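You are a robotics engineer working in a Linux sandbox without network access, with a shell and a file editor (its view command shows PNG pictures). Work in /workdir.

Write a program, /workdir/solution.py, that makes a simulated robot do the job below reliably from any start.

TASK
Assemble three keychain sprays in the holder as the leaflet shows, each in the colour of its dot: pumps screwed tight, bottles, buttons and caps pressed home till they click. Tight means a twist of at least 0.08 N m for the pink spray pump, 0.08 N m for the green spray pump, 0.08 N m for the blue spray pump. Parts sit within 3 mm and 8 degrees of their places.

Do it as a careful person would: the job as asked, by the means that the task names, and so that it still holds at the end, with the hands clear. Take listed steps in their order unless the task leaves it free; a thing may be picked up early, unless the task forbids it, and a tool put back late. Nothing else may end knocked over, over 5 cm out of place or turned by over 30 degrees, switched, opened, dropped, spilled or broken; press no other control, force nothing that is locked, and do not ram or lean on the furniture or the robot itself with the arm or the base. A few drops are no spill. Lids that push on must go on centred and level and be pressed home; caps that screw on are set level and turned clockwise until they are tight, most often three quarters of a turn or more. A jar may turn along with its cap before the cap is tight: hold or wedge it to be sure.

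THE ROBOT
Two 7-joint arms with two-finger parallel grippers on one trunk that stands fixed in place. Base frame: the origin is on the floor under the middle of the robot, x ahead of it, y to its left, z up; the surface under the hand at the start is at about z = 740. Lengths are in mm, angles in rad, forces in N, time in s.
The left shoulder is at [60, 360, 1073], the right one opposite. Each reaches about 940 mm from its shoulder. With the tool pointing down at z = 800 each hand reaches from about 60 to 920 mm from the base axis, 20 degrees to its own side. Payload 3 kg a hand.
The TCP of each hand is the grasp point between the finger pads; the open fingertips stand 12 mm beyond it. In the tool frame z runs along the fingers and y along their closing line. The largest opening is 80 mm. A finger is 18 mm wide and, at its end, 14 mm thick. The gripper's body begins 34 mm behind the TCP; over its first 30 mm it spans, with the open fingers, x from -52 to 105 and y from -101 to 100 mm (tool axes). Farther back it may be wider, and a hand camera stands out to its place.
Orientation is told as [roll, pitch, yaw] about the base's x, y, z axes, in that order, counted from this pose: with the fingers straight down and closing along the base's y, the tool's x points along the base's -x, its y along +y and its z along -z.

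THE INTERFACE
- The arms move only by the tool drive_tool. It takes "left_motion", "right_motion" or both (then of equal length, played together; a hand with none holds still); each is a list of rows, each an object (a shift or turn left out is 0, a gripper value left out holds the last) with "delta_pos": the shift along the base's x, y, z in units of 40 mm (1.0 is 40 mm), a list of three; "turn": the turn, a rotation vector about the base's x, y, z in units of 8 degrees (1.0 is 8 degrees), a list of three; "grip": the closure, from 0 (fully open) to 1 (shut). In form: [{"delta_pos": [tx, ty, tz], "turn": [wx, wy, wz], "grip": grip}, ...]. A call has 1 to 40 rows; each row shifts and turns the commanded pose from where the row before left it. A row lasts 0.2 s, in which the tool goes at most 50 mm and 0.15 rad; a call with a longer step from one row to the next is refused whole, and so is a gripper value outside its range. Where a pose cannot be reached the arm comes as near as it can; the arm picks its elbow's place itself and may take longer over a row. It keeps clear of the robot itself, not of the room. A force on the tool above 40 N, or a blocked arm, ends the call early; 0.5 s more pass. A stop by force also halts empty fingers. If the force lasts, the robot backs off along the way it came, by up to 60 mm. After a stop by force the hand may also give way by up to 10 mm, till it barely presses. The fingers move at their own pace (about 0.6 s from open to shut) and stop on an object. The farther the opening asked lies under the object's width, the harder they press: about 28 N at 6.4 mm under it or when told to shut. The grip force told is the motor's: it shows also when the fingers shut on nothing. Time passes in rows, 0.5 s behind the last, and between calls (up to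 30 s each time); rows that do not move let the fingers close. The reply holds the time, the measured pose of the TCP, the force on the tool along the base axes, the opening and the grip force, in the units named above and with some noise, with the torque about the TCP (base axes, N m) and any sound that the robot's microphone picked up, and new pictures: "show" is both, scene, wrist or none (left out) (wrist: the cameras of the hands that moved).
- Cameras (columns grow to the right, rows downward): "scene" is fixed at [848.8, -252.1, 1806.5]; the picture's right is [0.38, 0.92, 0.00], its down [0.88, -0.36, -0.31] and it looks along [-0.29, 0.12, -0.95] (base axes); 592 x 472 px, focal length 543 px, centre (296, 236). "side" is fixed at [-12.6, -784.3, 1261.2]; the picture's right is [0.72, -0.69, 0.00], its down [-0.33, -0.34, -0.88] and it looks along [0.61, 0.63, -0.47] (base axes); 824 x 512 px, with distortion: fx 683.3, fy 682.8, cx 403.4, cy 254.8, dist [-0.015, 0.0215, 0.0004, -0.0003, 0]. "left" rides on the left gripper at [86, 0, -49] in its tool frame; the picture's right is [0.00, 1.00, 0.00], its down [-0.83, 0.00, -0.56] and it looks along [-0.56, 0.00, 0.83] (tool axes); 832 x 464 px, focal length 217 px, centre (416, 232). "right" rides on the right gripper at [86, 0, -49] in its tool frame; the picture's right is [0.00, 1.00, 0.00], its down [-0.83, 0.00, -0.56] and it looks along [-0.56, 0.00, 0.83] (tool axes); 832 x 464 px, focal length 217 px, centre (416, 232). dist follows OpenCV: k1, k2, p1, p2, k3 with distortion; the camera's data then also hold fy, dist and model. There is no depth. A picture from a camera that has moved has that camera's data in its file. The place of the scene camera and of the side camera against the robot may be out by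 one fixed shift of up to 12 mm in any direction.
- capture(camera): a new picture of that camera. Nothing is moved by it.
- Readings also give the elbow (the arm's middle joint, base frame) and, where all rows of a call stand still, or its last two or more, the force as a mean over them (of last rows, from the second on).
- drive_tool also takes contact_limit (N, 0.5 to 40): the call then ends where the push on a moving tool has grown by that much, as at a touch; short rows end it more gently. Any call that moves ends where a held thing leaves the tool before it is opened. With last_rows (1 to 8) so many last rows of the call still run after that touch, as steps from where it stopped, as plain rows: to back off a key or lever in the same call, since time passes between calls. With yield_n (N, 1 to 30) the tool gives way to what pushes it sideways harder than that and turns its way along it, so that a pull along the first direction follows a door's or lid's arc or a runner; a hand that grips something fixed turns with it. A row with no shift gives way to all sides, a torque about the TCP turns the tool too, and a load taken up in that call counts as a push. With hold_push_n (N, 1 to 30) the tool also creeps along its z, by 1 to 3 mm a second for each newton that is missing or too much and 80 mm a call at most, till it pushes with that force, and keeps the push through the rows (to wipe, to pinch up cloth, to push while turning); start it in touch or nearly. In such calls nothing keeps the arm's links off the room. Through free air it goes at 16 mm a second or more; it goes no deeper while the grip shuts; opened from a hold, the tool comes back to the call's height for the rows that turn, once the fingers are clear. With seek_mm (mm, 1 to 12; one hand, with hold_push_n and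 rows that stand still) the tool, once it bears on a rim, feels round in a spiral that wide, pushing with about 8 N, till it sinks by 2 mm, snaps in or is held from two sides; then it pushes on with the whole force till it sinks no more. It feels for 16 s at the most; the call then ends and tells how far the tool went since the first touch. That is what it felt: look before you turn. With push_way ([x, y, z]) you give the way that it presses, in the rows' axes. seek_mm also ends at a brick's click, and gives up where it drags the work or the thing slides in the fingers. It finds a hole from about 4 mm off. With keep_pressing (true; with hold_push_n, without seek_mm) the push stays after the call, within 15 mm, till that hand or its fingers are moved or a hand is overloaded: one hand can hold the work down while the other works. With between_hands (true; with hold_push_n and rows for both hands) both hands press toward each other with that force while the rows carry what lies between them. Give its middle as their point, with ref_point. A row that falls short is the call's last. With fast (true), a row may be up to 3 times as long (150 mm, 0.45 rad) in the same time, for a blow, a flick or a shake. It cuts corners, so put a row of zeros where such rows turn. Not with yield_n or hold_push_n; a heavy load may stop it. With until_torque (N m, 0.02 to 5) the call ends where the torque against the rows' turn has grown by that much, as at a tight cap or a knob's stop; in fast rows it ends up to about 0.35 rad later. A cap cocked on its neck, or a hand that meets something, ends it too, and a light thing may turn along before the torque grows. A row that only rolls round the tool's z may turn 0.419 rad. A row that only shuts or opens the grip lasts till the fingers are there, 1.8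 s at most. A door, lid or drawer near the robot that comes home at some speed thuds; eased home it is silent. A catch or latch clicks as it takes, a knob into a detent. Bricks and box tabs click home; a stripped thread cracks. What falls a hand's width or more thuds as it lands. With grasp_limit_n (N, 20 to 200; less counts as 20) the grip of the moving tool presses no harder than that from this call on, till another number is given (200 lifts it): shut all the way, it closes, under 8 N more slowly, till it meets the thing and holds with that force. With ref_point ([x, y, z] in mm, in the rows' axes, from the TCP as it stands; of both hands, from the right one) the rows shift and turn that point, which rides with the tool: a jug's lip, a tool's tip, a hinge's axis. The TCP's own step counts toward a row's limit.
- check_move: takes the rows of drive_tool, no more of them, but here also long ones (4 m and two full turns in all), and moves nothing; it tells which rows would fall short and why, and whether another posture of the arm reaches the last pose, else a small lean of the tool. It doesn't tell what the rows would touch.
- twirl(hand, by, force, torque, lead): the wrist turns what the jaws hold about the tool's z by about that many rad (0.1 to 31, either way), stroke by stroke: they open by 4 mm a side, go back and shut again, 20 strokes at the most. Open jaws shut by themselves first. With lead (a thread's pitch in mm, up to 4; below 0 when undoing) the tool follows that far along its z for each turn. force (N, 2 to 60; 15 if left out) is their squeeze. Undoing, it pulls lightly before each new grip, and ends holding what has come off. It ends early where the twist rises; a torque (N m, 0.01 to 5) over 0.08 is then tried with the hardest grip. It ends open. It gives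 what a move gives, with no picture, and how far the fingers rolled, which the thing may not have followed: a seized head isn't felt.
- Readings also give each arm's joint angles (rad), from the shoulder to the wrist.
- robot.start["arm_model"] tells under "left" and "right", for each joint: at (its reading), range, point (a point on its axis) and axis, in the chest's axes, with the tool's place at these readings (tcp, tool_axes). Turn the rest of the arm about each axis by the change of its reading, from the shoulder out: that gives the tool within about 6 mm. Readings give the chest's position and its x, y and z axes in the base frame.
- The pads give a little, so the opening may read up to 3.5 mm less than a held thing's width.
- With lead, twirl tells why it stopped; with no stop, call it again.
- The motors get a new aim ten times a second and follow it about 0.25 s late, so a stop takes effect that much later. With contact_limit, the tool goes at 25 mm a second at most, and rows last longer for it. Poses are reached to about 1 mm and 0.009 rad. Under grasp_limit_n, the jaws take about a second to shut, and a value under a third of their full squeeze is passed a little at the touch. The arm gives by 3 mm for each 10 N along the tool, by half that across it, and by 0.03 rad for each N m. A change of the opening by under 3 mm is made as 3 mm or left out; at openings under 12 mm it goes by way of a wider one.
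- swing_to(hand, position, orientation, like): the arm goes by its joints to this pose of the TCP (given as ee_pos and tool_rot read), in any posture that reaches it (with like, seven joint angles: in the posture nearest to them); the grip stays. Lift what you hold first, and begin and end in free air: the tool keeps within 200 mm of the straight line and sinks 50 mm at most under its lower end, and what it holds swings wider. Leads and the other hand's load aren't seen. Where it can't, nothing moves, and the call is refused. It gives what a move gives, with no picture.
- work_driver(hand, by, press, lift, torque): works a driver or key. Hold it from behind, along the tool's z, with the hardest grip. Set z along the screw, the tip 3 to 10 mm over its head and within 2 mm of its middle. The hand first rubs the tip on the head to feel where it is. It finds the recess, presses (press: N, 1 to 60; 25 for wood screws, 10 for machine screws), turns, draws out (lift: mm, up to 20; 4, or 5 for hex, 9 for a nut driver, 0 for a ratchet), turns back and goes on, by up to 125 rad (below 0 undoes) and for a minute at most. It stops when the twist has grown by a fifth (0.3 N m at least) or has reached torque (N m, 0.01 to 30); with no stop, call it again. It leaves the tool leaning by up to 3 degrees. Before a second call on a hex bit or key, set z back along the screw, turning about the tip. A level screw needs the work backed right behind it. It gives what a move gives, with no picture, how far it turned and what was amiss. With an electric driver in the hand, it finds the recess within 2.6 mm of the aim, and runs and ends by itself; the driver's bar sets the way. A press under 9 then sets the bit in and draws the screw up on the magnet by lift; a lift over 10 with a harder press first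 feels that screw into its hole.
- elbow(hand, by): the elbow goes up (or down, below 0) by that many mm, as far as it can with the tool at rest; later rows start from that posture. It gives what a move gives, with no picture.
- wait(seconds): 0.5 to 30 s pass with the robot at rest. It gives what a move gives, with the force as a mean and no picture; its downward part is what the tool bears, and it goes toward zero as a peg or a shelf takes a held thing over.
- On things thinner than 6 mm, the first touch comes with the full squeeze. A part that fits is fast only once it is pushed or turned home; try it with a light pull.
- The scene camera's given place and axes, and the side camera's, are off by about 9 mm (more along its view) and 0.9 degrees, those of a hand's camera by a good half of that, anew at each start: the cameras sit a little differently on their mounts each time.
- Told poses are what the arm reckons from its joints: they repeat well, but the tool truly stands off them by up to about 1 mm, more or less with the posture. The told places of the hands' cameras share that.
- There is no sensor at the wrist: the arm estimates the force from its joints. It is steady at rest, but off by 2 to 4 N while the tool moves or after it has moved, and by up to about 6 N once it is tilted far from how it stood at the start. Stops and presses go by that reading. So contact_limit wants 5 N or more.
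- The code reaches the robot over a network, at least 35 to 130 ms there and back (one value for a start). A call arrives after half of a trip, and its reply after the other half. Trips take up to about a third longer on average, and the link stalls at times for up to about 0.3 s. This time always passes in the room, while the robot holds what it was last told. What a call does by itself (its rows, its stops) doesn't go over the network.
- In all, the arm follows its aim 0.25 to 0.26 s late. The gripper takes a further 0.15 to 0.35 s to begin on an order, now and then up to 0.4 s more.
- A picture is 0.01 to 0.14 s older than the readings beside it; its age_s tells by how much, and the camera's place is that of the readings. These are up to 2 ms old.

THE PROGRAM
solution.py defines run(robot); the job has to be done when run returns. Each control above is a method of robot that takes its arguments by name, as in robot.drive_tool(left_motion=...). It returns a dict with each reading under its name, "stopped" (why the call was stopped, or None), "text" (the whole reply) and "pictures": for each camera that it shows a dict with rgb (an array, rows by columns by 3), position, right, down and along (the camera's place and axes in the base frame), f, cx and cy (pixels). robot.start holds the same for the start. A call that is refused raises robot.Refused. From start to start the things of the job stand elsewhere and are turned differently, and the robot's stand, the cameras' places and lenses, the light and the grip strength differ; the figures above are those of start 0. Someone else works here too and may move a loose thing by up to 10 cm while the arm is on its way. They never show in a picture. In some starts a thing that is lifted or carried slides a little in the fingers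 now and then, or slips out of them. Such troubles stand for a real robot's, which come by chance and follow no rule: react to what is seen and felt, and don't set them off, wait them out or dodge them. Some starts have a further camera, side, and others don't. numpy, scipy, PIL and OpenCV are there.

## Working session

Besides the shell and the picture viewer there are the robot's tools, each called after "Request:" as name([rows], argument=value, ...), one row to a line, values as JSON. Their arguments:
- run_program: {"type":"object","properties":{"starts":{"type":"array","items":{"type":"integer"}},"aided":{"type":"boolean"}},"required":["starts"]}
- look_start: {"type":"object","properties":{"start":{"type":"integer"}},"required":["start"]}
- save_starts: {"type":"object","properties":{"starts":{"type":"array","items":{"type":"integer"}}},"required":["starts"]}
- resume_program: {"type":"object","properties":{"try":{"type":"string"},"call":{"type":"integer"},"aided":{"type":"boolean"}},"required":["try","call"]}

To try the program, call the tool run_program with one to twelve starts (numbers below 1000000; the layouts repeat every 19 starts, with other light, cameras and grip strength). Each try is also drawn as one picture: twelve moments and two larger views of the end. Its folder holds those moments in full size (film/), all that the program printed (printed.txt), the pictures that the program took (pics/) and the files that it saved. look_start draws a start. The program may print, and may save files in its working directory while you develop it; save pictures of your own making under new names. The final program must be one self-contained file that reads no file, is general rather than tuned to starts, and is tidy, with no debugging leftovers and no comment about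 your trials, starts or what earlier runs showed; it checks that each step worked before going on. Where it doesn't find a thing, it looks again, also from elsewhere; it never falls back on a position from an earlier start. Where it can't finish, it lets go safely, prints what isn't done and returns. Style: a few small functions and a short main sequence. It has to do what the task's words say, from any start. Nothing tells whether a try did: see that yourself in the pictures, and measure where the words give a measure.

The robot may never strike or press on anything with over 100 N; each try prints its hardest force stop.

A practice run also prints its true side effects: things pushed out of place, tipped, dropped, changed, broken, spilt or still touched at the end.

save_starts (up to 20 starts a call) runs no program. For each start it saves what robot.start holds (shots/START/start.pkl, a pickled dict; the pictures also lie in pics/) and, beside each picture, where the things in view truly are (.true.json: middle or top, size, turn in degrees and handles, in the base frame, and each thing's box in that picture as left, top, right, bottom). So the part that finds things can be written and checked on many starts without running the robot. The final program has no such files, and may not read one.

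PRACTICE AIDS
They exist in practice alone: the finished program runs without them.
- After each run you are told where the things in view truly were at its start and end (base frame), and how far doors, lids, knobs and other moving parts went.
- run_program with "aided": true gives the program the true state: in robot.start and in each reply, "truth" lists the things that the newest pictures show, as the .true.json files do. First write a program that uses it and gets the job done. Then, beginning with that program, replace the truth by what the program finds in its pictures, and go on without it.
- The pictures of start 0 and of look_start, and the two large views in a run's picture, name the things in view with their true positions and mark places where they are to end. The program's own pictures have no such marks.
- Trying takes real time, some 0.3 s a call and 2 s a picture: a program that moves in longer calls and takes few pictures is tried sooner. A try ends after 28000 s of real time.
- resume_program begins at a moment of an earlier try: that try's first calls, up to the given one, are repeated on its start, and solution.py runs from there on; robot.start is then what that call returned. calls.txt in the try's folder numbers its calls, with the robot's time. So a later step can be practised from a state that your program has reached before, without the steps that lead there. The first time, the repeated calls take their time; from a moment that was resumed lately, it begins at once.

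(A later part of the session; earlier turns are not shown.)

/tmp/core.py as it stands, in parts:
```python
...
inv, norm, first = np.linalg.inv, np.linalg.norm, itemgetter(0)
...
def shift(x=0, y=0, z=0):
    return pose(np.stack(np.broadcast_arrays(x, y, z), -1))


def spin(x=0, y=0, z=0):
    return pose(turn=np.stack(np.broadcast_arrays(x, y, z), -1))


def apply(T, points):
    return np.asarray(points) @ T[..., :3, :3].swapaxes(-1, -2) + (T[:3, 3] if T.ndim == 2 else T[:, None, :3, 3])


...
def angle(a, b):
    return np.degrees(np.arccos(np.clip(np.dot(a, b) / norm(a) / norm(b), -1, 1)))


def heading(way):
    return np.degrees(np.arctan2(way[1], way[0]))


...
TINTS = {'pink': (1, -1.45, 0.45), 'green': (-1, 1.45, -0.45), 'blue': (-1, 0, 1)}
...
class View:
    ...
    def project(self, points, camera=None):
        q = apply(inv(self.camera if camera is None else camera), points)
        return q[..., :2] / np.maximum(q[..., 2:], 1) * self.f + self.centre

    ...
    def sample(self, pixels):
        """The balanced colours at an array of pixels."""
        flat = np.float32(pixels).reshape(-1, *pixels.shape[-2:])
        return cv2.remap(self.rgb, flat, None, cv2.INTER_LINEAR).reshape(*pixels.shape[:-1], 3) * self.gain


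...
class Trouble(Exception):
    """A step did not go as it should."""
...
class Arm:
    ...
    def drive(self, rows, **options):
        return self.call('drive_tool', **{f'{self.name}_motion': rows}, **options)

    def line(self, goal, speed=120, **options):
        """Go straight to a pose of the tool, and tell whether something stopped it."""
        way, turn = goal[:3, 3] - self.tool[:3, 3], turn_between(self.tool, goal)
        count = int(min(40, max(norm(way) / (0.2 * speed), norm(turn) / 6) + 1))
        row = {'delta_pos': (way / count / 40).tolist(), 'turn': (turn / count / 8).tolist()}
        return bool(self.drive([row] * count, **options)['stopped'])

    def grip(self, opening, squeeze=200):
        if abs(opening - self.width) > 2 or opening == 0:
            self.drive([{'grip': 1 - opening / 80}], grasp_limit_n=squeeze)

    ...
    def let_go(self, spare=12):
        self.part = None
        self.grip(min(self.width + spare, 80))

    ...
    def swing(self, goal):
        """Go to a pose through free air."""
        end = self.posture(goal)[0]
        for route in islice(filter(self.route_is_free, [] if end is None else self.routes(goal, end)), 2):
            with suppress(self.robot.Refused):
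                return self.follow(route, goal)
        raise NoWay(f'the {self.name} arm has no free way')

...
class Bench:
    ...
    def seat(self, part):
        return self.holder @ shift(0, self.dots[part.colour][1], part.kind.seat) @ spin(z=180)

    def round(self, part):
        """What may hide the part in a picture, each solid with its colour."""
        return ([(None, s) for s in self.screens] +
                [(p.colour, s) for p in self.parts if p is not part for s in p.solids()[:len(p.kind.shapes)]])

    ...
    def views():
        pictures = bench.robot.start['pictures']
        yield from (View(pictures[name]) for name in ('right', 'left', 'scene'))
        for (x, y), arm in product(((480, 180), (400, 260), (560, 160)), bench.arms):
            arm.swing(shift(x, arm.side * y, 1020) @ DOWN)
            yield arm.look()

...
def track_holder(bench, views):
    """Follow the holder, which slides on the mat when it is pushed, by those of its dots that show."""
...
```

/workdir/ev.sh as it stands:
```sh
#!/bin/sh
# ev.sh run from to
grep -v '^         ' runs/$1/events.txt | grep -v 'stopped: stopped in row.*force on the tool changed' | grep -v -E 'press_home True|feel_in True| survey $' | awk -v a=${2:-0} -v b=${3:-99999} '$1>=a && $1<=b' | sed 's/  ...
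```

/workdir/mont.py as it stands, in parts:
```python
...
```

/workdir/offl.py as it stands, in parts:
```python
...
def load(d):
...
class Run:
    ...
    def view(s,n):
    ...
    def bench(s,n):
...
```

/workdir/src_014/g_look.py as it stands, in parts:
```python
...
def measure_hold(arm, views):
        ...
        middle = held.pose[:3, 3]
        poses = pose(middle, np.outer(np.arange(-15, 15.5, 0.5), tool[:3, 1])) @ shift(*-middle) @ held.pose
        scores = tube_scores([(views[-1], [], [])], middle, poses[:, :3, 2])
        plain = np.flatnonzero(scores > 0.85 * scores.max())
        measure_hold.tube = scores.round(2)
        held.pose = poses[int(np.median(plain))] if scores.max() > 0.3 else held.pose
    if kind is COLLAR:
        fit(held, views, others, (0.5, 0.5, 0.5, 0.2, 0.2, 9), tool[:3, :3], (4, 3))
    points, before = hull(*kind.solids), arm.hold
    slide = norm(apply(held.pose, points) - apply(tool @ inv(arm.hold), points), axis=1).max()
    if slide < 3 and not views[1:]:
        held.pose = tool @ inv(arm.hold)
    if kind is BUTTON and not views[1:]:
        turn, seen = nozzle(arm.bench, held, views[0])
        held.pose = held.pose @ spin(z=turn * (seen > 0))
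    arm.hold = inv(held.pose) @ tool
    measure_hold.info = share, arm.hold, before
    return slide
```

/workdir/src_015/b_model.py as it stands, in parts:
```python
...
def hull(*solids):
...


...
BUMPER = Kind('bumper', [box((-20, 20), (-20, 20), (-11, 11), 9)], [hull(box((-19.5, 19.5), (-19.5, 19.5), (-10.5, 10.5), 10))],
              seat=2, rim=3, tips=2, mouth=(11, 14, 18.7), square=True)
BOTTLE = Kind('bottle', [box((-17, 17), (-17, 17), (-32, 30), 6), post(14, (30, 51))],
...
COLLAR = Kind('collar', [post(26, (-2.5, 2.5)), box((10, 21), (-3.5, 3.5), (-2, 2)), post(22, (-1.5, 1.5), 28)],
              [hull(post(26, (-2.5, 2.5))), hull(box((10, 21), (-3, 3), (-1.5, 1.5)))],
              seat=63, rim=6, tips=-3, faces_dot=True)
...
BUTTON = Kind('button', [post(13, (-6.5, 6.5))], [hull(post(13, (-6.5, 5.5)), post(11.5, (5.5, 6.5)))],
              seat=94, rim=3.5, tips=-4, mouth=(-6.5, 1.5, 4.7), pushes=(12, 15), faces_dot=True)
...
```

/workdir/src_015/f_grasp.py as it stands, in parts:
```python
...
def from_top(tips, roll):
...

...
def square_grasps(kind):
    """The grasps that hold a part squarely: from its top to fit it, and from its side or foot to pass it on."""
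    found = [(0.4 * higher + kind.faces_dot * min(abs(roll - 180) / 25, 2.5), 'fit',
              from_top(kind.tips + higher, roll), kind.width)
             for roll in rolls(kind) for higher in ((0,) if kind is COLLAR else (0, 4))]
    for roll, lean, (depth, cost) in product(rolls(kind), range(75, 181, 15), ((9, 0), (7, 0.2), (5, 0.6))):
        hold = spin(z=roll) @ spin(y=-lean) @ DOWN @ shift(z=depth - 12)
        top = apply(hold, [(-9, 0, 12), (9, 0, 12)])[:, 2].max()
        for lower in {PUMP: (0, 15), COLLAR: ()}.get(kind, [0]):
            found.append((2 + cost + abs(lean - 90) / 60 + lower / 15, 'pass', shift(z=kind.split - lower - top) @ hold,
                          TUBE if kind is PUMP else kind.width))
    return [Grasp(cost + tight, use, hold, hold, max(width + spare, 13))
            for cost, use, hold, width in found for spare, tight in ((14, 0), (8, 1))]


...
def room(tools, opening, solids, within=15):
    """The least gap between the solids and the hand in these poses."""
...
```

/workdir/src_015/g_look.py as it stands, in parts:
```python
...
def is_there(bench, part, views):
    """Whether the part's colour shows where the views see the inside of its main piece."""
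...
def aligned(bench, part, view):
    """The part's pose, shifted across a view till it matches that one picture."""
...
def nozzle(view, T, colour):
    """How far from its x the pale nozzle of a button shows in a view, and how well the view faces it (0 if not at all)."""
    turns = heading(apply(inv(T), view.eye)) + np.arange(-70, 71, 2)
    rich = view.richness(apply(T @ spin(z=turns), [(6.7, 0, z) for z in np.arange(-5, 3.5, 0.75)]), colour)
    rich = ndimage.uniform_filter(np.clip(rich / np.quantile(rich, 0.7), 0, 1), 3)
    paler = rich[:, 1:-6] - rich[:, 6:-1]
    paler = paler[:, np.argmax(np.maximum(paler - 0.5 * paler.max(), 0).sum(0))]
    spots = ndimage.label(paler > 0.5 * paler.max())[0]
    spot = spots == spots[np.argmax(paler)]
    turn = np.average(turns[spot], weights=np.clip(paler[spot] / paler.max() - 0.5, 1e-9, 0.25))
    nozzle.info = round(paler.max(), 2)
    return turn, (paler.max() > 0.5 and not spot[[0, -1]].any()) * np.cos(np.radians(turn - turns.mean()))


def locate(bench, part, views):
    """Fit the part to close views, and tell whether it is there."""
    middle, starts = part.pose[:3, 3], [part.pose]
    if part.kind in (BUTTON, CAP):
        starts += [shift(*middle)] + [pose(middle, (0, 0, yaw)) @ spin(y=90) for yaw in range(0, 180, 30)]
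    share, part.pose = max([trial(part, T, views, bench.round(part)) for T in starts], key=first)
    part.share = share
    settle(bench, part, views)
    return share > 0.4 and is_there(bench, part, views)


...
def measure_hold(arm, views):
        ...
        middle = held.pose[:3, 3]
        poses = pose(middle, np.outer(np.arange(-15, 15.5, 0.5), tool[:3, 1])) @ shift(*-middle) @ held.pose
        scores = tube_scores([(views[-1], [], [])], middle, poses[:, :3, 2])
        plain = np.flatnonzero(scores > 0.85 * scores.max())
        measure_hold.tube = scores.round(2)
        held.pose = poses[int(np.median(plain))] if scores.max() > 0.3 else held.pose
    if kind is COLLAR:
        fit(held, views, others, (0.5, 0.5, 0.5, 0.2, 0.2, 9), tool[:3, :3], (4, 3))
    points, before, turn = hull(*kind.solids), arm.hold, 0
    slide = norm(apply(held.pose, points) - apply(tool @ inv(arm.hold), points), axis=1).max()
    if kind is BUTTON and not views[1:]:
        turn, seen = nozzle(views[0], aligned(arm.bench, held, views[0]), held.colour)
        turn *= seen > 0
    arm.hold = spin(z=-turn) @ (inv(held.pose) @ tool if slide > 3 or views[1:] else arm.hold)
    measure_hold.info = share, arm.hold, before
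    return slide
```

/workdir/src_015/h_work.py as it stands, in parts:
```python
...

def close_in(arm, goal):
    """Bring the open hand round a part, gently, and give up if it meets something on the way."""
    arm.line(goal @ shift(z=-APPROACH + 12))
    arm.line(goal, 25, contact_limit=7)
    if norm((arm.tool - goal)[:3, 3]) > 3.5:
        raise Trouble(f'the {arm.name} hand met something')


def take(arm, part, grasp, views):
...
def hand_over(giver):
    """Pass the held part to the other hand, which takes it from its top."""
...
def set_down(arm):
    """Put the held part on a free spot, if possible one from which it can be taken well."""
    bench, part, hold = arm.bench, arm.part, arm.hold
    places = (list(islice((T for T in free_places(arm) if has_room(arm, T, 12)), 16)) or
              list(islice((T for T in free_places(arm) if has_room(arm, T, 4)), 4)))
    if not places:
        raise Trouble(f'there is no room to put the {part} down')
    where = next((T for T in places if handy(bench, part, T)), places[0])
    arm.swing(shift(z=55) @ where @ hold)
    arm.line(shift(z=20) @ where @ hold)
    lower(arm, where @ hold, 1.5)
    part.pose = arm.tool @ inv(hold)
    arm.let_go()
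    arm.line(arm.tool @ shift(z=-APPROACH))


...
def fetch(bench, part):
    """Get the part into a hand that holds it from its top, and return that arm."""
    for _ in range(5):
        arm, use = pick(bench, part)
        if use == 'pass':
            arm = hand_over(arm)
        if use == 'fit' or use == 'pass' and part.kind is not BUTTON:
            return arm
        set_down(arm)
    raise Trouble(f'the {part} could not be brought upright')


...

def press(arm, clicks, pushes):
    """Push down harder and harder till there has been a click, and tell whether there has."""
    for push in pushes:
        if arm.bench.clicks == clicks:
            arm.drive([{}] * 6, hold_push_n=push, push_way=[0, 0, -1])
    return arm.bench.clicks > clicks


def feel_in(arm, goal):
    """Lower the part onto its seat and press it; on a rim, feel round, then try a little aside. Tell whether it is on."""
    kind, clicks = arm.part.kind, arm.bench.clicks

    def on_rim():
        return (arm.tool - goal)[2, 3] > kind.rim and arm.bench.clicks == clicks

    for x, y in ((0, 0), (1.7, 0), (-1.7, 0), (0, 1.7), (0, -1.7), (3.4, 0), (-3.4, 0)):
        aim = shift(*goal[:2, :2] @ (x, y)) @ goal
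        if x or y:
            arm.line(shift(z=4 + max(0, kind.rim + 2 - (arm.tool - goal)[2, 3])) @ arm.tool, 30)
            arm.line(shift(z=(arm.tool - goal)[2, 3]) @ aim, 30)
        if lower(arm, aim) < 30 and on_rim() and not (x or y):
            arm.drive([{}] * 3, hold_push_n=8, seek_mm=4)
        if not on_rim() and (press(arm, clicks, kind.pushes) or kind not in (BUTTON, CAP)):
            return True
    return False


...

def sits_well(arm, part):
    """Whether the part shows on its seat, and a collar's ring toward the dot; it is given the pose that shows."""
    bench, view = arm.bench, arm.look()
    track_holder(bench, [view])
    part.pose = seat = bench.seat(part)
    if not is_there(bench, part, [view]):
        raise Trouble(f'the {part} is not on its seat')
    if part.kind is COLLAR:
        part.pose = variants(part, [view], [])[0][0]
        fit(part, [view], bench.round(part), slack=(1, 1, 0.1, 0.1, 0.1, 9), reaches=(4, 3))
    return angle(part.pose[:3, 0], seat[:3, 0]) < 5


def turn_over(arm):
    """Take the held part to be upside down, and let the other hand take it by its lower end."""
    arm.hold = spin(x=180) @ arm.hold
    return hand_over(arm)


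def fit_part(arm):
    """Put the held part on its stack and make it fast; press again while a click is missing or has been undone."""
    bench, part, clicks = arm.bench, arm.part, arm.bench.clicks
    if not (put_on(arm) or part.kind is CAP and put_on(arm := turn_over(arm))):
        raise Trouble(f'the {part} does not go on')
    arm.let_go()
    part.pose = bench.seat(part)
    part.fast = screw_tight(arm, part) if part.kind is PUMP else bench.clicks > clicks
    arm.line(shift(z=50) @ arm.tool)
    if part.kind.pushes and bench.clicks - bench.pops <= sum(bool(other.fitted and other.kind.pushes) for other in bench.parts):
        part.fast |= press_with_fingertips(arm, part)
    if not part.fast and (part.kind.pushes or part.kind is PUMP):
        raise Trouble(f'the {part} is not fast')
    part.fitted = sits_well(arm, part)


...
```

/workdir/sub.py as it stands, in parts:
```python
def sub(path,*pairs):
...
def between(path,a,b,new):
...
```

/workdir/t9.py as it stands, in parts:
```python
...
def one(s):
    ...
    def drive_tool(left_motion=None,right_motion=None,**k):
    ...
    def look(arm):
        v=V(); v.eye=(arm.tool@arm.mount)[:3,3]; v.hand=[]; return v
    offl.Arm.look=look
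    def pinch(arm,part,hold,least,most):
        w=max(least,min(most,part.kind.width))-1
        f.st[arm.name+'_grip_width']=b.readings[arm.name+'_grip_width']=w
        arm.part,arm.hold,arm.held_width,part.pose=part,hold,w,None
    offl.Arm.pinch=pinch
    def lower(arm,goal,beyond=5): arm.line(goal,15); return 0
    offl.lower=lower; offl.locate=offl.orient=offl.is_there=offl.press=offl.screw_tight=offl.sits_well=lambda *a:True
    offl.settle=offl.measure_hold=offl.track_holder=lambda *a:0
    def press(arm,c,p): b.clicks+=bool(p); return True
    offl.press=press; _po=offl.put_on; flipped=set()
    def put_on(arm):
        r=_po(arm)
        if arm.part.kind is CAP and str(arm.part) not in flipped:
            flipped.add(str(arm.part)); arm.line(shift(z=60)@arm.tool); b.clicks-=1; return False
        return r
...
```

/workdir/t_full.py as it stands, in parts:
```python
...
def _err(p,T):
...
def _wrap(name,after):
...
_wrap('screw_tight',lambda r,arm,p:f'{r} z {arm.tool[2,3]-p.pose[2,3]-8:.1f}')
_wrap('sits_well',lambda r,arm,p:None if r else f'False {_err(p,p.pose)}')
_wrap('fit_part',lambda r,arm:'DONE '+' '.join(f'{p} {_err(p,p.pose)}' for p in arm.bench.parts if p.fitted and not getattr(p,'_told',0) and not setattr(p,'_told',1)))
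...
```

```bash
cd /workdir && ./ev.sh 015_start59 575 612; sed -n 590,604p runs/015_start59/calls.txt | cut -c1-150; cat cl.py | head -30
```

```text
 581 991 inspect green button right share 0.69 err [-1.6 0.2 0.5] tilt 0/0 yaw 0/13.0 
 581 991 orient green button True views 2 [(-1, -0.0), (-1, 0.1)] err [-1.6 0.2 0.5] tilt 0/0 yaw -72/13.0 
 589 1001 take green button right fit cost 5.6 w 11.4 
 593 1006 measure_hold green button right share 0.58 d(tool) [0.0 -0.0 0.0] [0.0 -0.0 2.8] err [0.2 0.8 -0.6] tilt 0/0 yaw -177/-95.0 
 596 1008 heard: snap
 596 1011 lower green button over -0.3 F [-0.8 0.8 -2.6] 
 596 1011 press True F [-0.8 0.8 -2.6] z 873.4 
 599 1013 fit_part DONE green button err [-1.0 0.0 0.0] tilt 0/0 yaw 180/-98.0 
 606 1022 inspect blue button right share 0.72 
 606 1022 orient blue button True views 2 [(-1, -0.1), (-1, 0.0)] 
590 1001.7 s swing_to
591 1003.9 s swing_to
592 1006.1 s swing_to
593 1006.1 s capture
594 1007.1 s swing_to
595 1008.1 s drive_tool
596 1010.6 s drive_tool
597 1011.5 s drive_tool
598 1012.7 s drive_tool
599 1012.8 s capture
600 1014.4 s drive_tool
601 1016.1 s swing_to
602 1017.1 s swing_to
603 1017.2 s capture
604 1019.5 s swing_to
from offl import *
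C=load('runs/'+sys.argv[1])
for i in range(int(sys.argv[2]),int(sys.argv[3])+1):
    n,kw,r=C[i]
    h=kw.get('hand') or kw.get('camera') or ('left' if 'left_motion' in kw else 'right')
    if n=='capture': print(i,'capture',h); continue
    s=f"{i} {n[:5]} {h[0]}"
    if n=='swing_to': s+=f" to {np.round(kw['position'])} {np.degrees(kw['orientation']).round()}"
    elif n=='drive_tool':
        m=kw[h+'_motion']; s+=f" {len(m)}r "+(f"grip {80*(1-m[0]['grip']):.0f}" if 'grip' in m[0] else str((np.array(m[0].get('delta_pos',(0,0,0)))*40*len(m)).round(1)))+' '+' '.join(f'{k[:7]}={v}' for k,v in kw.items() if 'motion' not in k and k!='push_way')
    if 'refused' in r: print(s,'REF'); continue
    s+=f" -> {np.round(r[h+'_ee_pos'],1)} {np.degrees(r[h+'_tool_rot']).round()} F{np.round(r[h+'_contact_force'])} w{r[h+'_grip_width']:.1f}"
    if len(sys.argv)>4:
        t=[t for t in r.get('truth',[]) if all(w in t['name'] for w in sys.argv[4].split())]
        if t: s+=f" T{np.int_(t[0]['centre'])} t{t[0].get('tilt')} y{t[0].get('yaw')}"
    s+=' STOP'*bool(r['stopped'])+' '.join(l for l in r['text'].split('\n') if 'heard' in l)
    print(' '.join(s.split()).replace('. ',' ').replace('.]',']').replace('[ ','['))
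```

```bash
cd /workdir && cat > solution.py <<'E'
import numpy as np
def run(robot):
    def tell(tag, r):
        T={t['name']:t for t in r.get('truth',[])}
        s=' '.join(f"{k.split()[-1]} {np.int_(T[k]['centre'])} y{T[k].get('yaw')}" for k in ('green spray button','green spray pump','green mini bottle') if k in T)
        print(tag, 'yaw',round(np.degrees(r['right_tool_rot'][2]),1),'z',round(r['right_ee_pos'][2],1),'F',np.round(r['right_contact_force'],1),'M',np.round(r['right_ft_torque'],3),'w',r['right_grip_width'], s, (r.get('stopped') or '')[:40], [l for l in r['text'].split('\n') if 'heard' in l])
    tell('start',robot.start)
    for a in (8,-16,8,20,-20):
        n=int(abs(a)/4)
        tell(f'turn {a}',robot.drive_tool(right_motion=[{'turn':[0,0,a/8/n]}]*n+[{}]*2,show='wrist'))
    for i in range(5):
        tell('pull',robot.drive_tool(right_motion=[{'delta_pos':[0,0,1/40]}]*2+[{}]*2,show='wrist'))
E
```

```text
(no output)
```

Request:
resume_program(try="015_start59", call=596, aided=true)

```text
start 59: the program ran to its end; ended at 1026 s after 10 calls; force stops 0; side effects: spray button green is still touched; picture: runs/016_start59/film.png
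truly, at the start (base frame, mm): pink bottle bumper middle [667.0, 210.0, 759.0], turned -160.0 degrees; pink key ring collar middle [543.0, 301.0, 762.0], turned -180.0 degrees; green bottle bumper middle [628.0, 371.0, 756.0], turned 85.0 degrees; green key ring collar middle [543.0, 161.0, 762.0], turned -180.0 degrees; blue bottle bumper middle [468.0, 42.0, 757.0], turned -170.0 degrees; blue key ring collar middle [543.0, 231.0, 762.0], turned -180.0 degrees; pink mini bottle middle [725.0, -63.0, 765.0], turned -176.0 degrees; pink spray pump middle [665.0, -508.0, 751.0], turned 125.0 degrees; pink spray button middle [775.0, -402.0, 746.0], turned -128.0 degrees; pink dust cap middle [656.0, -280.0, 760.0], turned -43.0 degrees; green mini bottle middle [617.0, 300.0, 765.0], turned -173.0 degrees; green spray pump middle [739.0, -450.0, 752.0], turned 164.0 degrees; green spray button middle [668.0, -218.0, 754.0], turned 13.0 degrees; green dust cap middle [531.0, -455.0, 752.0], turned -161.0 degrees; blue mini bottle middle [745.0, 172.0, 765.0], turned 167.0 degrees; blue spray pump middle [498.0, -175.0, 760.0], turned -56.0 degrees
truly, at the end (base frame, mm): pink bottle bumper middle [641.0, 37.0, 769.0], turned -89.0 degrees; pink key ring collar middle [629.0, 37.0, 830.0], turned -179.0 degrees; green bottle bumper middle [641.0, -44.0, 779.0], turned 88.0 degrees; green key ring collar middle [628.0, -45.0, 840.0], turned 177.0 degrees; blue bottle bumper middle [641.0, -124.0, 769.0], turned -179.0 degrees; blue key ring collar middle [630.0, -124.0, 830.0], turned -179.0 degrees; pink mini bottle middle [641.0, 37.0, 802.0], turned -89.0 degrees; pink spray pump middle [641.0, 37.0, 814.0], turned 100.0 degrees; pink spray button middle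 [641.0, 37.0, 861.0], turned -87.0 degrees; pink dust cap middle [656.0, -280.0, 760.0], turned -43.0 degrees; green mini bottle middle [641.0, -44.0, 813.0], turned 178.0 degrees; green spray pump middle [641.0, -44.0, 825.0], turned -96.0 degrees; green spray button middle [640.0, -45.0, 871.0], turned -98.0 degrees; green dust cap middle [531.0, -455.0, 752.0], turned -161.0 degrees; blue mini bottle middle [641.0, -124.0, 802.0], turned -179.0 degrees; blue spray pump middle [641.0, -124.0, 814.0], turned -93.0 degrees
start yaw 57.3 z 873.0 F [-0.8  0.8 -2.6] M [-0.16 -0.4  -0.21] w 11.4 button [641 -44 861] y-98.0 pump [641 -44 815] y-94.0 bottle [641 -44 802] y179.0 stopped in row 9 (right hand): the force ['heard: snap']
turn 8 yaw 65.0 z 873.2 F [-1.5  1.1 -1.5] M [-0.06 -0.24 -0.14] w 11.4 button [641 -45 861] y-90.0 pump [641 -44 815] y-91.0 bottle [641 -44 803] y-178.0  []
turn -16 yaw 49.5 z 873.2 F [-1.4  0.6 -2.5] M [ 0.16 -0.38 -0.15] w 11.4 button [640 -45 861] y-106.0 pump [641 -44 815] y-95.0 bottle [641 -44 803] y178.0  []
turn 8 yaw 57.1 z 873.1 F [-1.8  0.6  1.2] M [-0.03 -0.31 -0.12] w 11.4 button [640 -44 861] y-98.0 pump [641 -44 815] y-91.0 bottle [641 -44 803] y-178.0  []
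turn 20 yaw 77.1 z 873.2 F [ 0.1 -0.4 -0.2] M [-0.04 -0.18 -0.1 ] w 11.4 button [641 -44 861] y-78.0 pump [641 -44 815] y-91.0 bottle [641 -44 802] y-178.0  []
turn -20 yaw 57.2 z 873.5 F [ 0.3  0.3 -1. ] M [ 0.03 -0.06 -0.2 ] w 11.4 button [640 -45 861] y-98.0 pump [641 -44 815] y-95.0 bottle [641 -44 803] y178.0  []
pull yaw 57.2 z 875.4 F [-0.6  0.2 -2. ] M [-0.02 -0.24 -0.24] w 11.4 button [640 -45 863] y-98.0 pump [641 -44 817] y-95.0 bottle [641 -44 805] y178.0  []
pull yaw 57.2 z 877.3 F [-0.1  0.8 -0.9] M [-0.16 -0.1  -0.16] w 11.4 button [640 -45 865] y-98.0 pump [641 -44 819] y-95.0 bottle [641 -44 807] y178.0  []
pull yaw 57.2 z 879.6 F [-0.4  1.2 -0.6] M [-0.15 -0.26 -0.22] w 11.4 button [640 -45 867] y-98.0 pump [641 -44 821] y-95.0 bottle [641 -44 809] y178.0  []
pull yaw 57.2 z 881.3 F [ 0.4  0.5 -1.6] M [-0.15 -0.2  -0.24] w 11.4 button [640 -45 869] y-98.0 pump [641 -44 823] y-95.0 bottle [641 -44 811] y178.0  []
pull yaw 57.2 z 883.4 F [-0.4  1.1 -2.2] M [-0.08 -0.23 -0.24] w 11.4 button [640 -45 871] y-98.0 pump [641 -44 825] y-96.0 bottle [641 -44 813] y178.0  []
```

```bash
cd /workdir && export OMP_NUM_THREADS=1 OPENBLAS_NUM_THREADS=1 && ./ev.sh 015_start71 340 520 | head -60
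```

```text
 343 503 inspect green collar left share 0.54 err [0.0 0.6 -0.6] tilt 0/0 yaw -178/-180.0 
 352 516 TROUBLE the green collar slipped out of the hand
 353 516 stopped: stopped (left hand): the held thing left the tool; the commanded pose 
 354 517 TROUBLE the left arm was stopped on its way
 392 579 inspect blue collar left share 0.60 err [-0.2 0.7 -0.8] tilt 0/0 yaw -178/180.0 
 401 592 take blue collar left fit cost 0.4 w 25.0 
 405 597 measure_hold blue collar left share 0.61 d(tool) [0.0 0.0 0.0] [0.0 0.0 0.0] err [0.6 0.3 -1.6] tilt 0/0 yaw -180/179.0 
 408 602 lower blue collar over -0.8 F [-1.3 -1.4 6.3] 
 411 605 fit_part DONE blue collar err [-0.4 0.5 -0.3] tilt 0/0 yaw 180/179.0 
 419 617 inspect green collar left share 0.62 err [-1.3 1.5 0.2] tilt 0/0 yaw 123/122.0 
 427 629 take green collar left move cost 2.6 w 24.6 
 431 636 lower green collar over -0.1 F [-1.1 -1.0 1.1] 
 433 638 set_down left 
 439 646 inspect green collar left share 0.53 err [-0.9 0.5 0.2] tilt 0/0 yaw -174/-177.0 
 447 656 take green collar left move cost 2.7 w 23.7 
 451 662 lower green collar over -0.1 F [-0.5 -1.1 2.5] 
 453 664 set_down left 
 459 672 inspect green collar left share 0.52 err [-0.8 1.0 0.2] tilt 0/0 yaw -165/-171.0 
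 467 682 take green collar left move cost 2.5 w 23.7 
 471 688 lower green collar over -0.1 F [-1.1 0.6 0.0] 
 473 690 set_down left 
 479 698 inspect green collar left share 0.52 err [0.1 0.7 0.2] tilt 0/0 yaw -156/-158.0 
 487 709 take green collar left move cost 2.7 w 23.0 
 491 714 lower green collar over -0.6 F [-0.9 -0.7 1.8] 
 493 716 set_down left 
 499 724 inspect green collar left share 0.56 err [-0.9 0.8 0.2] tilt 0/0 yaw -146/-150.0 
 507 734 take green collar left move cost 2.5 w 24.3 
 511 740 lower green collar over 0.1 F [-1.7 -0.4 0.7] 
 513 742 set_down left 
 513 742 TROUBLE the green collar could not be brought upright
```

```bash
cd /workdir && export OMP_NUM_THREADS=1 OPENBLAS_NUM_THREADS=1 && grep -n "stopped:" runs/015_start71/events.txt | grep -v changed | head -20; python cl.py 015_start71 421 433 "green collar"; python - <<'E'
from offl import *
C=load('runs/015_start71')
for i,(n,kw,r) in enumerate(C):
    if r.get('stopped') and 'changed' not in r['stopped'] and 'twist' not in r['stopped']: print(i,r['stopped'][:200])
E
```

```text
39: 122    191       stopped: stopped in row 3 (left hand): it sank and bears again, or is held from
100: 353    516       stopped: stopped (left hand): the held thing left the tool; the commanded pose 
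191: 698   1011       stopped: stopped in row 1 (left hand): the force on the tool passed its limit a
201: 738   1062       stopped: stopped in row 1 (left hand): the force on the tool passed its limit a
244: 911   1297       stopped: stopped in row 1 (left hand): the force on the tool passed its limit a
292:1089   1558       stopped: stopped in row 7 (left hand): the force on the tool passed its limit a
365:1383   1977       stopped: stopped in row 1 (left hand): the force on the tool passed its limit a
370:1403   2002       stopped: stopped in row 1 (left hand): the force on the tool passed its limit a
395:1489   2126       stopped: stopped in row 1 (left hand): the force on the tool passed its limit a
398:1496   2135       stopped: stopped in row 1 (left hand): the force on the tool passed its limit a
402:1514   2157       stopped: stopped in row 1 (left hand): the held thing left the tool; the comman
455:1716   2456       stopped: stopped in row 4 (left hand): the held thing left the tool; the comman
421 swing l to [534 219 805] [-0 -1 163] -> [533.9 219.5 805.4] [-0 -1 163] F[-0 1 0] w35.5 T[526 229 750] t0 y122.0
422 capture left
423 drive l 1r [-0.2 0.6 -12.3] -> [533 220 792.6] [0 -1 164] F[-1 -0 0] w35.5 T[526 229 750] t0 y122.0
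424 drive l 7r [0.1 0.2 -32.5] contact=7 -> [533.3 220.2 760.7] [0 -1 164] F[-2 -1 3] w35.5 T[526 229 750] t0 y122.0
425 drive l 1r grip 0 grasp_l=200 -> [533.4 220 760.8] [-0 -1 164] F[-1 -1 0] w24.6 T[525 230 751] t1 y123.0
426 drive l 1r [-0.1 0.2 13.3] -> [533.4 219.9 774.1] [0 -1 164] F[-1 -1 -1] w24.6 T[525 230 764] t0 y123.0
427 drive l 4r [-0.1 0.3 50 ] -> [533.4 220.6 823.9] [0 -1 164] F[-1 -0 -1] w24.6 T[525 231 814] t0 y123.0
428 swing l to [690 324 816] [0 -1 -136] -> [689.8 323.8 815.5] [0 -1 -136] F[-1 -1 -0] w24.6 T[677 322 805] t0 y-177.0
429 drive l 2r [-0.2 0.4 -34.8] -> [689.7 324.4 780.8] [0 -1 -136] F[1 -2 0] w24.6 T[677 322 770] t0 y-177.0
430 drive l 2r [-0.1 -0.2 -8.1] contact=6 -> [688.8 324.5 773 ] [0 -1 -136] F[-1 -2 1] w24.6 T[676 323 763] t0 y-177.0
431 drive l 7r [0.8 -0.3 -13.8] contact=6 -> [689.6 324.4 760.6] [0 -1 -136] F[-1 -1 1] w24.6 T[677 322 751] t0 y-177.0 STOP
432 drive l 1r grip 37 grasp_l=200 -> [689.6 324.5 760.6] [0 -2 -136] F[0 -3 -1] w36.5 T[677 323 750] t0 y-177.0
433 drive l 2r [0.8 0.9 45 ] -> [691.1 325.3 805.1] [-0 -1 -136] F[-1 -1 1] w36.5 T[677 323 750] t0 y-177.0
122 stopped in row 3 (left hand): it sank and bears again, or is held from two sides; the commanded pose is now the measured one
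353 stopped (left hand): the held thing left the tool; the commanded pose is now the measured one
698 stopped in row 1 (left hand): the force on the tool passed its limit at 40 N (the readings are from after the stop); the commanded pose is now the measured one
738 stopped in row 1 (left hand): the force on the tool passed its limit at 40 N (the readings are from after the stop); the commanded pose is now the measured one
911 stopped in row 1 (left hand): the force on the tool passed its limit at 40 N (the readings are from after the stop); the commanded pose is now the measured one
1089 stopped in row 7 (left hand): the force on the tool passed its limit at 40 N (the readings are from after the stop); the commanded pose is now the measured one
1383 stopped in row 1 (left hand): the force on the tool passed its limit at 40 N (the readings are from after the stop); the commanded pose is now the measured one
1403 stopped in row 1 (left hand): the force on the tool passed its limit at 40 N (the readings are from after the stop); the commanded pose is now the measured one
1489 stopped in row 1 (left hand): the force on the tool passed its limit at 40 N (the readings are from after the stop); the commanded pose is now the measured one
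1496 stopped in row 1 (left hand): the force on the tool passed its limit at 40 N (the readings are from after the stop); the commanded pose is now the measured one
1514 stopped in row 1 (left hand): the held thing left the tool; the commanded pose is now the measured one
1716 stopped in row 4 (left hand): the held thing left the tool; the commanded pose is now the measured one
```

```bash
cd /workdir && export OMP_NUM_THREADS=1 OPENBLAS_NUM_THREADS=1 && for r in "695 699" "736 739" "909 912" "1087 1090" "1381 1384" "1401 1404" "1487 1497"; do python cl.py 015_start71 $r "green collar"; echo; done
```

```text
695 drive l 2r [-0.4 -0.4 -35.6] -> [686.7 327.2 780.7] [0 1 -110] F[-2 -2 2] w24.6 T[675 320 771] t0 y-156.0
696 drive l 2r [0.6 0.3 -8.1] contact=6 -> [687.9 327.9 771.7] [-0 1 -110] F[-2 -0 2] w24.6 T[676 321 762] t0 y-156.0
697 drive l 7r [-0.6 -0.4 -12.6] contact=6 -> [687.4 327 760.4] [0 1 -110] F[-0 -3 1] w24.6 T[676 320 751] t0 y-156.0
698 drive l 1r grip 37 grasp_l=200 -> [687.1 326.9 760.2] [0 1 -110] F[-1 -2 0] w36.8 T[676 320 750] t0 y-156.0 STOP
699 drive l 2r [-0.2 -0.5 45 ] -> [686.5 326.8 805.1] [0 1 -110] F[-2 0 0] w36.8 T[676 320 750] t0 y-156.0

736 drive l 2r [0.3 0.1 -8.1] contact=6 -> [687.5 325.1 772.5] [-0 1 -118] F[-0 -1 1] w24.6 T[675 320 763] t0 y-165.0
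737 drive l 7r [0.3 0.1 -13.8] contact=6 -> [688.3 325.7 760.3] [0 1 -118] F[-2 -1 4] w24.6 T[676 321 751] t0 y-165.0
738 drive l 1r grip 37 grasp_l=200 -> [688.7 325.6 760.4] [0 1 -118] F[-1 -1 -1] w32.6 T[676 320 750] t0 y-165.0 STOP
739 drive l 2r [-0.2 -0.4 45 ] -> [688.2 324.6 804.5] [-0 1 -118] F[-1 -0 -1] w32.6 T[676 320 750] t0 y-165.0

909 drive l 2r [-0.3 -0.9 -7.2] contact=6 -> [688.5 325 771.8] [0 -1 -144] F[-1 -1 2] w23.0 T[675 321 762] t0 y-167.0
910 drive l 7r [0.4 0.2 -13.1] contact=6 -> [689.6 324.3 760.3] [0 -1 -144] F[-1 1 3] w23.0 T[676 320 751] t0 y-167.0
911 drive l 1r grip 35 grasp_l=200 -> [689.6 324.2 760.3] [0 -1 -144] F[-0 0 0] w33.6 T[676 320 750] t0 y-167.0 STOP
912 drive l 2r [0.3 0.4 45 ] -> [690.2 325.2 805 ] [0 -1 -144] F[0 -0 0] w31.0 T[676 320 750] t0 y-167.0

1087 capture left
1088 drive l 1r [0.2 0.6 -11.9] -> [686.8 325.9 793.4] [-0 0 -147] F[0 0 1] w34.9 T[676 321 750] t0 y-164.0
1089 drive l 7r [-0.5 0 -33.2] contact=7 -> [685.7 326 760.2] [0 -0 -147] F[-1 1 0] w34.9 T[676 321 750] t0 y-164.0 STOP
1090 drive l 1r grip 0 grasp_l=200 -> [685.6 326.1 760.3] [0 -0 -147] F[-0 1 0] w23.7 T[674 323 751] t1 y-165.0

1381 drive l 2r [-0.5 -0.1 -7.2] contact=6 -> [686.5 326.7 772.6] [0 -0 23] F[1 1 0] w24.6 T[675 322 763] t0 y-159.0
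1382 drive l 7r [0.7 0.2 -13.8] contact=6 -> [687.7 326.7 760.2] [0 -0 23] F[-1 -1 3] w24.6 T[677 322 750] t0 y-158.0
1383 drive l 1r grip 37 grasp_l=200 -> [687.4 326.6 760.1] [0 0 23] F[-1 0 -0] w31.4 T[677 322 750] t0 y-158.0 STOP
1384 drive l 2r [0 -0.1 45 ] -> [687.7 326.6 804.8] [0 -0 23] F[-1 -0 0] w31.4 T[677 322 750] t0 y-158.0

1401 drive l 2r [-0.3 0.2 -7.5] contact=6 -> [687.5 326.9 772.2] [-0 -0 -107] F[-2 0 -1] w24.6 T[676 320 763] t0 y-152.0
1402 drive l 7r [0 0.5 -13.3] contact=6 -> [687.3 327.7 760.2] [-0 -0 -107] F[-0 0 3] w24.6 T[676 321 751] t0 y-152.0
1403 drive l 1r grip 37 grasp_l=200 -> [686.9 328 760.1] [-0 -0 -107] F[-0 -2 0] w33.3 T[676 321 750] t0 y-152.0 STOP
1404 drive l 2r [0.1 0.1 45 ] -> [687.2 328.3 805 ] [-0 -0 -107] F[-0 -0 1] w33.3 T[676 321 750] t0 y-152.0

1487 drive l 1r [0.3 0.5 -12.6] -> [687.8 330.1 792.8] [0 -0 -90] F[-1 1 1] w73.9 T[676 320 750] t0 y-148.0
1488 drive l 7r [-0.9 -0.4 -32.8] contact=7 -> [686.5 329.9 760.2] [0 -1 -90] F[-2 0 2] w73.9 T[676 320 750] t0 y-148.0
1489 drive l 1r grip 0 grasp_l=200 -> [686 329.7 760.6] [-0 -0 -90] F[-1 -0 0] w47.0 T[680 318 750] t0 y-137.0 STOP
1490 drive l 1r [0.9 0.1 13.4] -> [687.2 329.8 773.1] [-0 -0 -90] F[-1 0 0] w63.4 T[680 318 750] t0 y-137.0
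1491 drive l 4r [-0.3 -0 50.9] -> [686.5 330.2 824.5] [-0 -0 -90] F[-1 -0 -0] w63.4 T[680 318 750] t0 y-137.0
1492 swing l to [686 331 815] [-0 -0 -90] -> [686 330.4 815.5] [-0 -1 -90] F[-1 1 1] w63.4 T[680 318 750] t0 y-137.0
1493 drive l 2r [0.1 0.6 -35.3] -> [686.5 331.5 779.4] [0 0 -90] F[0 0 0] w63.4 T[680 318 750] t0 y-137.0
1494 drive l 2r [-0.4 -0.5 -7.2] contact=6 -> [686.3 331 772.9] [-0 -0 -90] F[-0 0 1] w63.4 T[680 318 750] t0 y-137.0
1495 drive l 8r [-0.2 0 -14.2] contact=6 -> [686.2 331 760.2] [0 -0 -90] F[0 1 4] w63.4 T[680 318 750] t0 y-137.0
1496 drive l 1r grip 75 grasp_l=200 -> [686.7 331 760.2] [0 -0 -90] F[0 1 1] w75.2 T[680 318 750] t0 y-137.0 STOP
1497 drive l 2r [0 0.2 45 ] -> [686.1 331.2 804.3] [0 -0 -90] F[-1 1 -1] w69.1 T[680 318 750] t0 y-137.0
```

```bash
cd /workdir && export OMP_NUM_THREADS=1 OPENBLAS_NUM_THREADS=1 && python - <<'E'
from offl import *
# after a call that fell short without a stop: does the next call start from the measured or the commanded pose?
o=[]
for d in ('015_start71','015_start60','015_start62','015_start74'):
    C=load('runs/'+d); last={}; pend={}
    for i,(n,kw,r) in enumerate(C):
        if 'refused' in r or n=='capture': continue
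        for h in ('left','right'):
            m=kw.get(h+'_motion')
            if m and h in last:
                dz=sum(x.get('delta_pos',(0,0,0))[2] for x in m)*40; got=r[h+'_ee_pos'][2]-last[h]
                plain=not r['stopped'] and 'hold_push_n' not in kw
                if h in pend and plain and dz>10: o.append((pend[h],got-dz))
                if dz or not plain: pend.pop(h,None)
                if plain and dz<0 and got-dz>1.1: pend[h]=got-dz
            elif kw.get('hand')==h: pend.pop(h,None)
            if h+'_ee_pos' in r: last[h]=r[h+'_ee_pos'][2]
print(np.array(o).T.round(1))
E
cat > t44.py <<'E'
from t43 import *
def key_ring(view,T,colour,w):
    turns, rim = np.arange(-80, 81), spin(z=np.arange(-140, 141, 10))[:, :3, 0]
    scores = []
    for sag in range(-4, 5):
        circles = np.concatenate([rim * radius + (28, 0, sag) for radius in (8, 10, 12)])
        inner, wire, outer = np.split(np.log(view.sample(view.project(apply(T @ spin(z=turns), circles))).min(-1) + 8), 3, axis=1)
        scores.append(np.clip(np.minimum(wire - inner, wire - outer) / 0.25, -0.3, 1).mean(1))
    scores = np.max(scores, axis=0)
    tab=np.array([(x,y,2) for y in (-4.5,-1.5,1.5,4.5) for x in (14,15.5,17,18.5)])
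    t=(view.sample(view.project(apply(T @ spin(z=turns), tab)))@TINTS[colour]).reshape(-1,4,4).mean(2)
    ts=(t[:,1:3].min(1)-t[:,[0,3]].mean(1))/np.maximum(t.max(),1)
    s=scores+w*ts
    j=s.argmax()
    return turns[j],s.max(),s[np.abs(turns-turns[j])>7].max(),ts[j]
for w in (0,.5,1):
  E=[]
  for s in S:
    if angle((s['view'].eye-s['seat'][:3,3])*(1,1,0),s['seat'][:3,0])>12: continue
    t,sc,far,ts=key_ring(s['view'],s['seat'],s['part'].split()[0],w)
    tr=(s['truth']['yaw']-heading(s['seat'][:3,0])+180)%360-180
    E.append((t-tr,sc,sc-far,ts))
  E=np.array(E); print(w,len(E),E.mean(0),E.std(0),E.min(0),E.max(0))
E
python t44.py
```

```text
[[ 1.4  4.2  1.4  1.6  1.4  1.2  1.6  1.7  1.8  1.3  1.5  1.7  1.8  1.3  1.8  1.3  1.4  1.1  1.4  1.3  1.2  1.4  1.1  1.4  1.4  1.5  1.2  1.3  1.5  1.2  1.6  2.8  1.1]
 [-0.5 -3.9 -1.3 -2.5 -1.1 -2.4 -2.1 -2.5 -1.6 -1.1 -2.7 -2.2 -1.4 -1.7 -1.9 -1.9 -1.8 -1.8 -1.9 -1.1 -0.8 -2.2 -1.1 -1.9 -2.6 -1.2 -1.8 -1.4 -1.4 -1.  -2.1 -2.4 -0.6]]
0 55 [0.3  0.46 0.3  0.29] [1.45 0.08 0.09 0.07] [-4.03  0.32  0.11  0.18] [3.1  0.6  0.51 0.48]
0.5 55 [0.57 0.61 0.47 0.31] [1.49 0.08 0.09 0.07] [-4.03  0.47  0.21  0.19] [3.1  0.76 0.64 0.5 ]
1 55 [0.79 0.76 0.61 0.31] [1.47 0.09 0.1  0.07] [-3.48  0.61  0.45  0.19] [3.91 0.95 0.82 0.5 ]
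```

```bash
cd /workdir && export OMP_NUM_THREADS=1 OPENBLAS_NUM_THREADS=1 && python - <<'E'
from sub import *
sub('src/b_model.py', "seat=2, rim=3, tips=2","seat=2, rim=3.6, tips=2")
sub('src/f_grasp.py', "for higher in ((0,) if kind is COLLAR else (0, 4))]","for higher in (0, 2 if kind is COLLAR else 4)]")
sub('src/g_look.py',
"""    nozzle.info = round(paler.max(), 2)
""","",
"""def locate(bench, part, views):""",
'''def key_ring(view, T, colour):
    """How far from its x a collar's tab and bright wire ring show in a view."""
    turns, rim = np.arange(-80, 81), spin(z=np.arange(-140, 141, 10))[:, :3, 0]

    def colours(points):
        return view.sample(view.project(apply(T @ spin(z=turns), points)))

    rings = []
    for sag in range(-4, 5):
        inner, wire, outer = [np.log(colours(rim * radius + (28, 0, sag)).min(-1) + 8) for radius in (8, 10, 12)]
        rings.append(np.clip(np.minimum(wire - inner, wire - outer) / 0.25, -0.3, 1).mean(1))
    strips = np.array([colours([(x, y, 2) for x in (14, 16, 18)]).mean(1) @ TINTS[colour] for y in (-4.5, -1.5, 1.5, 4.5)])
    tab = (strips[1:3].min(0) - strips[[0, 3]].mean(0)) / max(strips.max(), 1)
    return turns[np.argmax(np.max(rings, axis=0) + 0.7 * tab)]


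def locate(bench, part, views):''',
"""    points, before, turn = hull(*kind.solids), arm.hold, 0
""","""    points, before = hull(*kind.solids), arm.hold
""",
"""    if kind is BUTTON and not views[1:]:
        turn, seen = nozzle(views[0], aligned(arm.bench, held, views[0]), held.colour)
        turn *= seen > 0
    arm.hold = spin(z=-turn) @ (inv(held.pose) @ tool if slide > 3 or views[1:] else arm.hold)
""","""    if slide > 3 or views[1:]:
        arm.hold = inv(held.pose) @ tool
""")
sub('src/h_work.py',
'''def close_in(arm, goal):''',
'''def clear_of_floor(arm):
    """Where the fingertips are very low, feel for the floor and keep just over it, so that they do not rub as they move."""
    if room([arm.tool], arm.width, arm.bench.floor, 2) < 2:
        arm.line(shift(z=-8) @ arm.tool, 10, contact_limit=6)
        arm.line(shift(z=1) @ arm.tool)


def close_in(arm, goal):''',
"""        raise Trouble(f'the {arm.name} hand met something')
""","""        raise Trouble(f'the {arm.name} hand met something')
    clear_of_floor(arm)
""",
"""    part.pose = arm.tool @ inv(hold)
    arm.let_go()
""","""    where = arm.tool @ inv(hold)
    clear_of_floor(arm)
    part.pose = where
    arm.let_go()
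""",
"""        if use == 'pass':
            arm = hand_over(arm)
        if use == 'fit' or use == 'pass' and part.kind is not BUTTON:
            return arm
""","""        if use != 'move':
            return hand_over(arm) if use == 'pass' else arm
""",
"""            arm.drive([{}] * 3, hold_push_n=8, seek_mm=4)
""","""            push(arm, 8)
            if on_rim():
                arm.drive([{}] * 3, hold_push_n=8, seek_mm=4)
""",
'''def press(arm, clicks, pushes):''',
'''def push(arm, force):
    arm.drive([{}] * 6, hold_push_n=force, push_way=[0, 0, -1])


def press(arm, clicks, forces):''',
"""    for push in pushes:
        if arm.bench.clicks == clicks:
            arm.drive([{}] * 6, hold_push_n=push, push_way=[0, 0, -1])
""","""    for force in forces:
        if arm.bench.clicks == clicks:
            push(arm, force)
""",
"""    part.fitted = sits_well(arm, part)
""","""    check_seat(arm, part)
    if part.kind.faces_dot:
        turn_to_dot(arm, part)
    part.fitted = True
""")
between('src/h_work.py','def sits_well','def turn_over','''def check_seat(arm, part):
    view = arm.look()
    track_holder(arm.bench, [view])
    part.pose = arm.bench.seat(part)
    if not is_there(arm.bench, part, [view]):
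        raise Trouble(f'the {part} is not on its seat')


def bearing(arm, part):
    """How far from the dot a seated collar's ring or a seated button's nozzle points; a quarter turn if it is hidden."""
    view = arm.look()
    if part.kind is COLLAR:
        return key_ring(view, part.pose, part.colour)
    turn, seen = nozzle(view, aligned(arm.bench, part, view), part.colour)
    return turn if seen else 90


def turn_to_dot(arm, part):
    """Turn a seated collar or button till it points at the dot; turning a little too far and back leaves the stack straight."""
    def tool(turn=0, height=0):
        return part.pose @ from_top(part.kind.tips + height, 180 + turn)

    arm.grip(part.kind.width + 12)
    arm.swing(tool(height=50))
    for _ in range(8):
        arm.line(tool(height=20))
        turn = bearing(arm, part)
        if abs(turn) < 4:
            break
        close_in(arm, tool(turn / 2))
        arm.grip(0)
        arm.line(tool(-turn / 2 - 2 * np.sign(turn)))
        arm.line(tool(-turn / 2))
        arm.let_go()
    else:
        print(f'Not done: the {part} was not seen to point at its dot')
    arm.line(tool(height=50))


''')
sub('t_full.py', "_wrap('sits_well',lambda r,arm,p:None if r else f'False {_err(p,p.pose)}')", "_wrap('bearing',lambda r,arm,p:f'{p} {r:.1f} {_err(p,p.pose)}')")
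sub('t9.py', "offl.sits_well=lambda *a:True","offl.check_seat=lambda *a:True\n    import itertools; _t=itertools.cycle([90,-30,0]); offl.bearing=lambda *a:next(_t); offl.clear_of_floor=lambda *a:0")
E
python t9.py 19 23 34 35 2>&1 | cut -c1-220; python cl.py 015_start62 225 232; grep -n "no free way" runs/015_start62/events.txt
```

```text
--- L0 cpu 31 sim 1216 picks 23 gpum:lm bpum:rm gbut:rm bbut:rm gbot:lm
   forearms [257. 271. 283. 287. 288. 293. 296. 296. 296. 296.] side [270, 270, 270, 269, 269, 269]
--- L4 cpu 31 sim 1202 picks 22 pbum:lm bbum:lm bbot:lm bpum:lm
   forearms [214. 244. 245. 255. 270. 270. 276. 283. 283. 283.] side [268, 300, 268, 270, 270, 270]
--- L15 cpu 28 sim 1183 picks 21 pbot:lm bbot:lm ppum:rm
   forearms [255. 262. 287. 289. 291. 291. 298. 300. 304. 304.] side [268, 268, 270, 270, 270, 270]
--- L16 cpu 29 sim 1206 picks 22 pbot:lm bbot:lm gbut:rm gcap:rm
   forearms [171. 245. 245. 252. 252. 273. 278. 287. 287. 288.] side [268, 268, 268, 269, 269, 269]
225 swing l to [473 174 978] [-18 -20 -14] -> [473.6 173.4 977.7] [-18 -20 -14] F[-0 1 0] w79.5
226 swing l to [368 73 871] [-0 -25 -24] -> [368.8 73.2 871.7] [0 -25 -24] F[1 -0 1] w79.5
227 capture left
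228 swing l to [374.   9. 980.] [-17. -25. -23.] REF
229 swing l to [374.   9. 980.] [-17. -25. -23.] REF
230 swing l to [374.   9. 980.] [-17. -25. -23.] REF
231 swing l to [374.   9. 980.] [-17. -25. -23.] REF
232 swing r to [532 -338 855] [0 -0 92] -> [532.1 -339.2 854.5] [0 0 92] F[-0 1 1] w33.5
67: 229    373 TROUBLE the left arm has no free way
68: 231    373 TROUBLE the left arm has no free way
89: 287    458 TROUBLE the left arm has no free way
90: 292    464 TROUBLE the left arm has no free way
91: 295    465 TROUBLE the left arm has no free way
```

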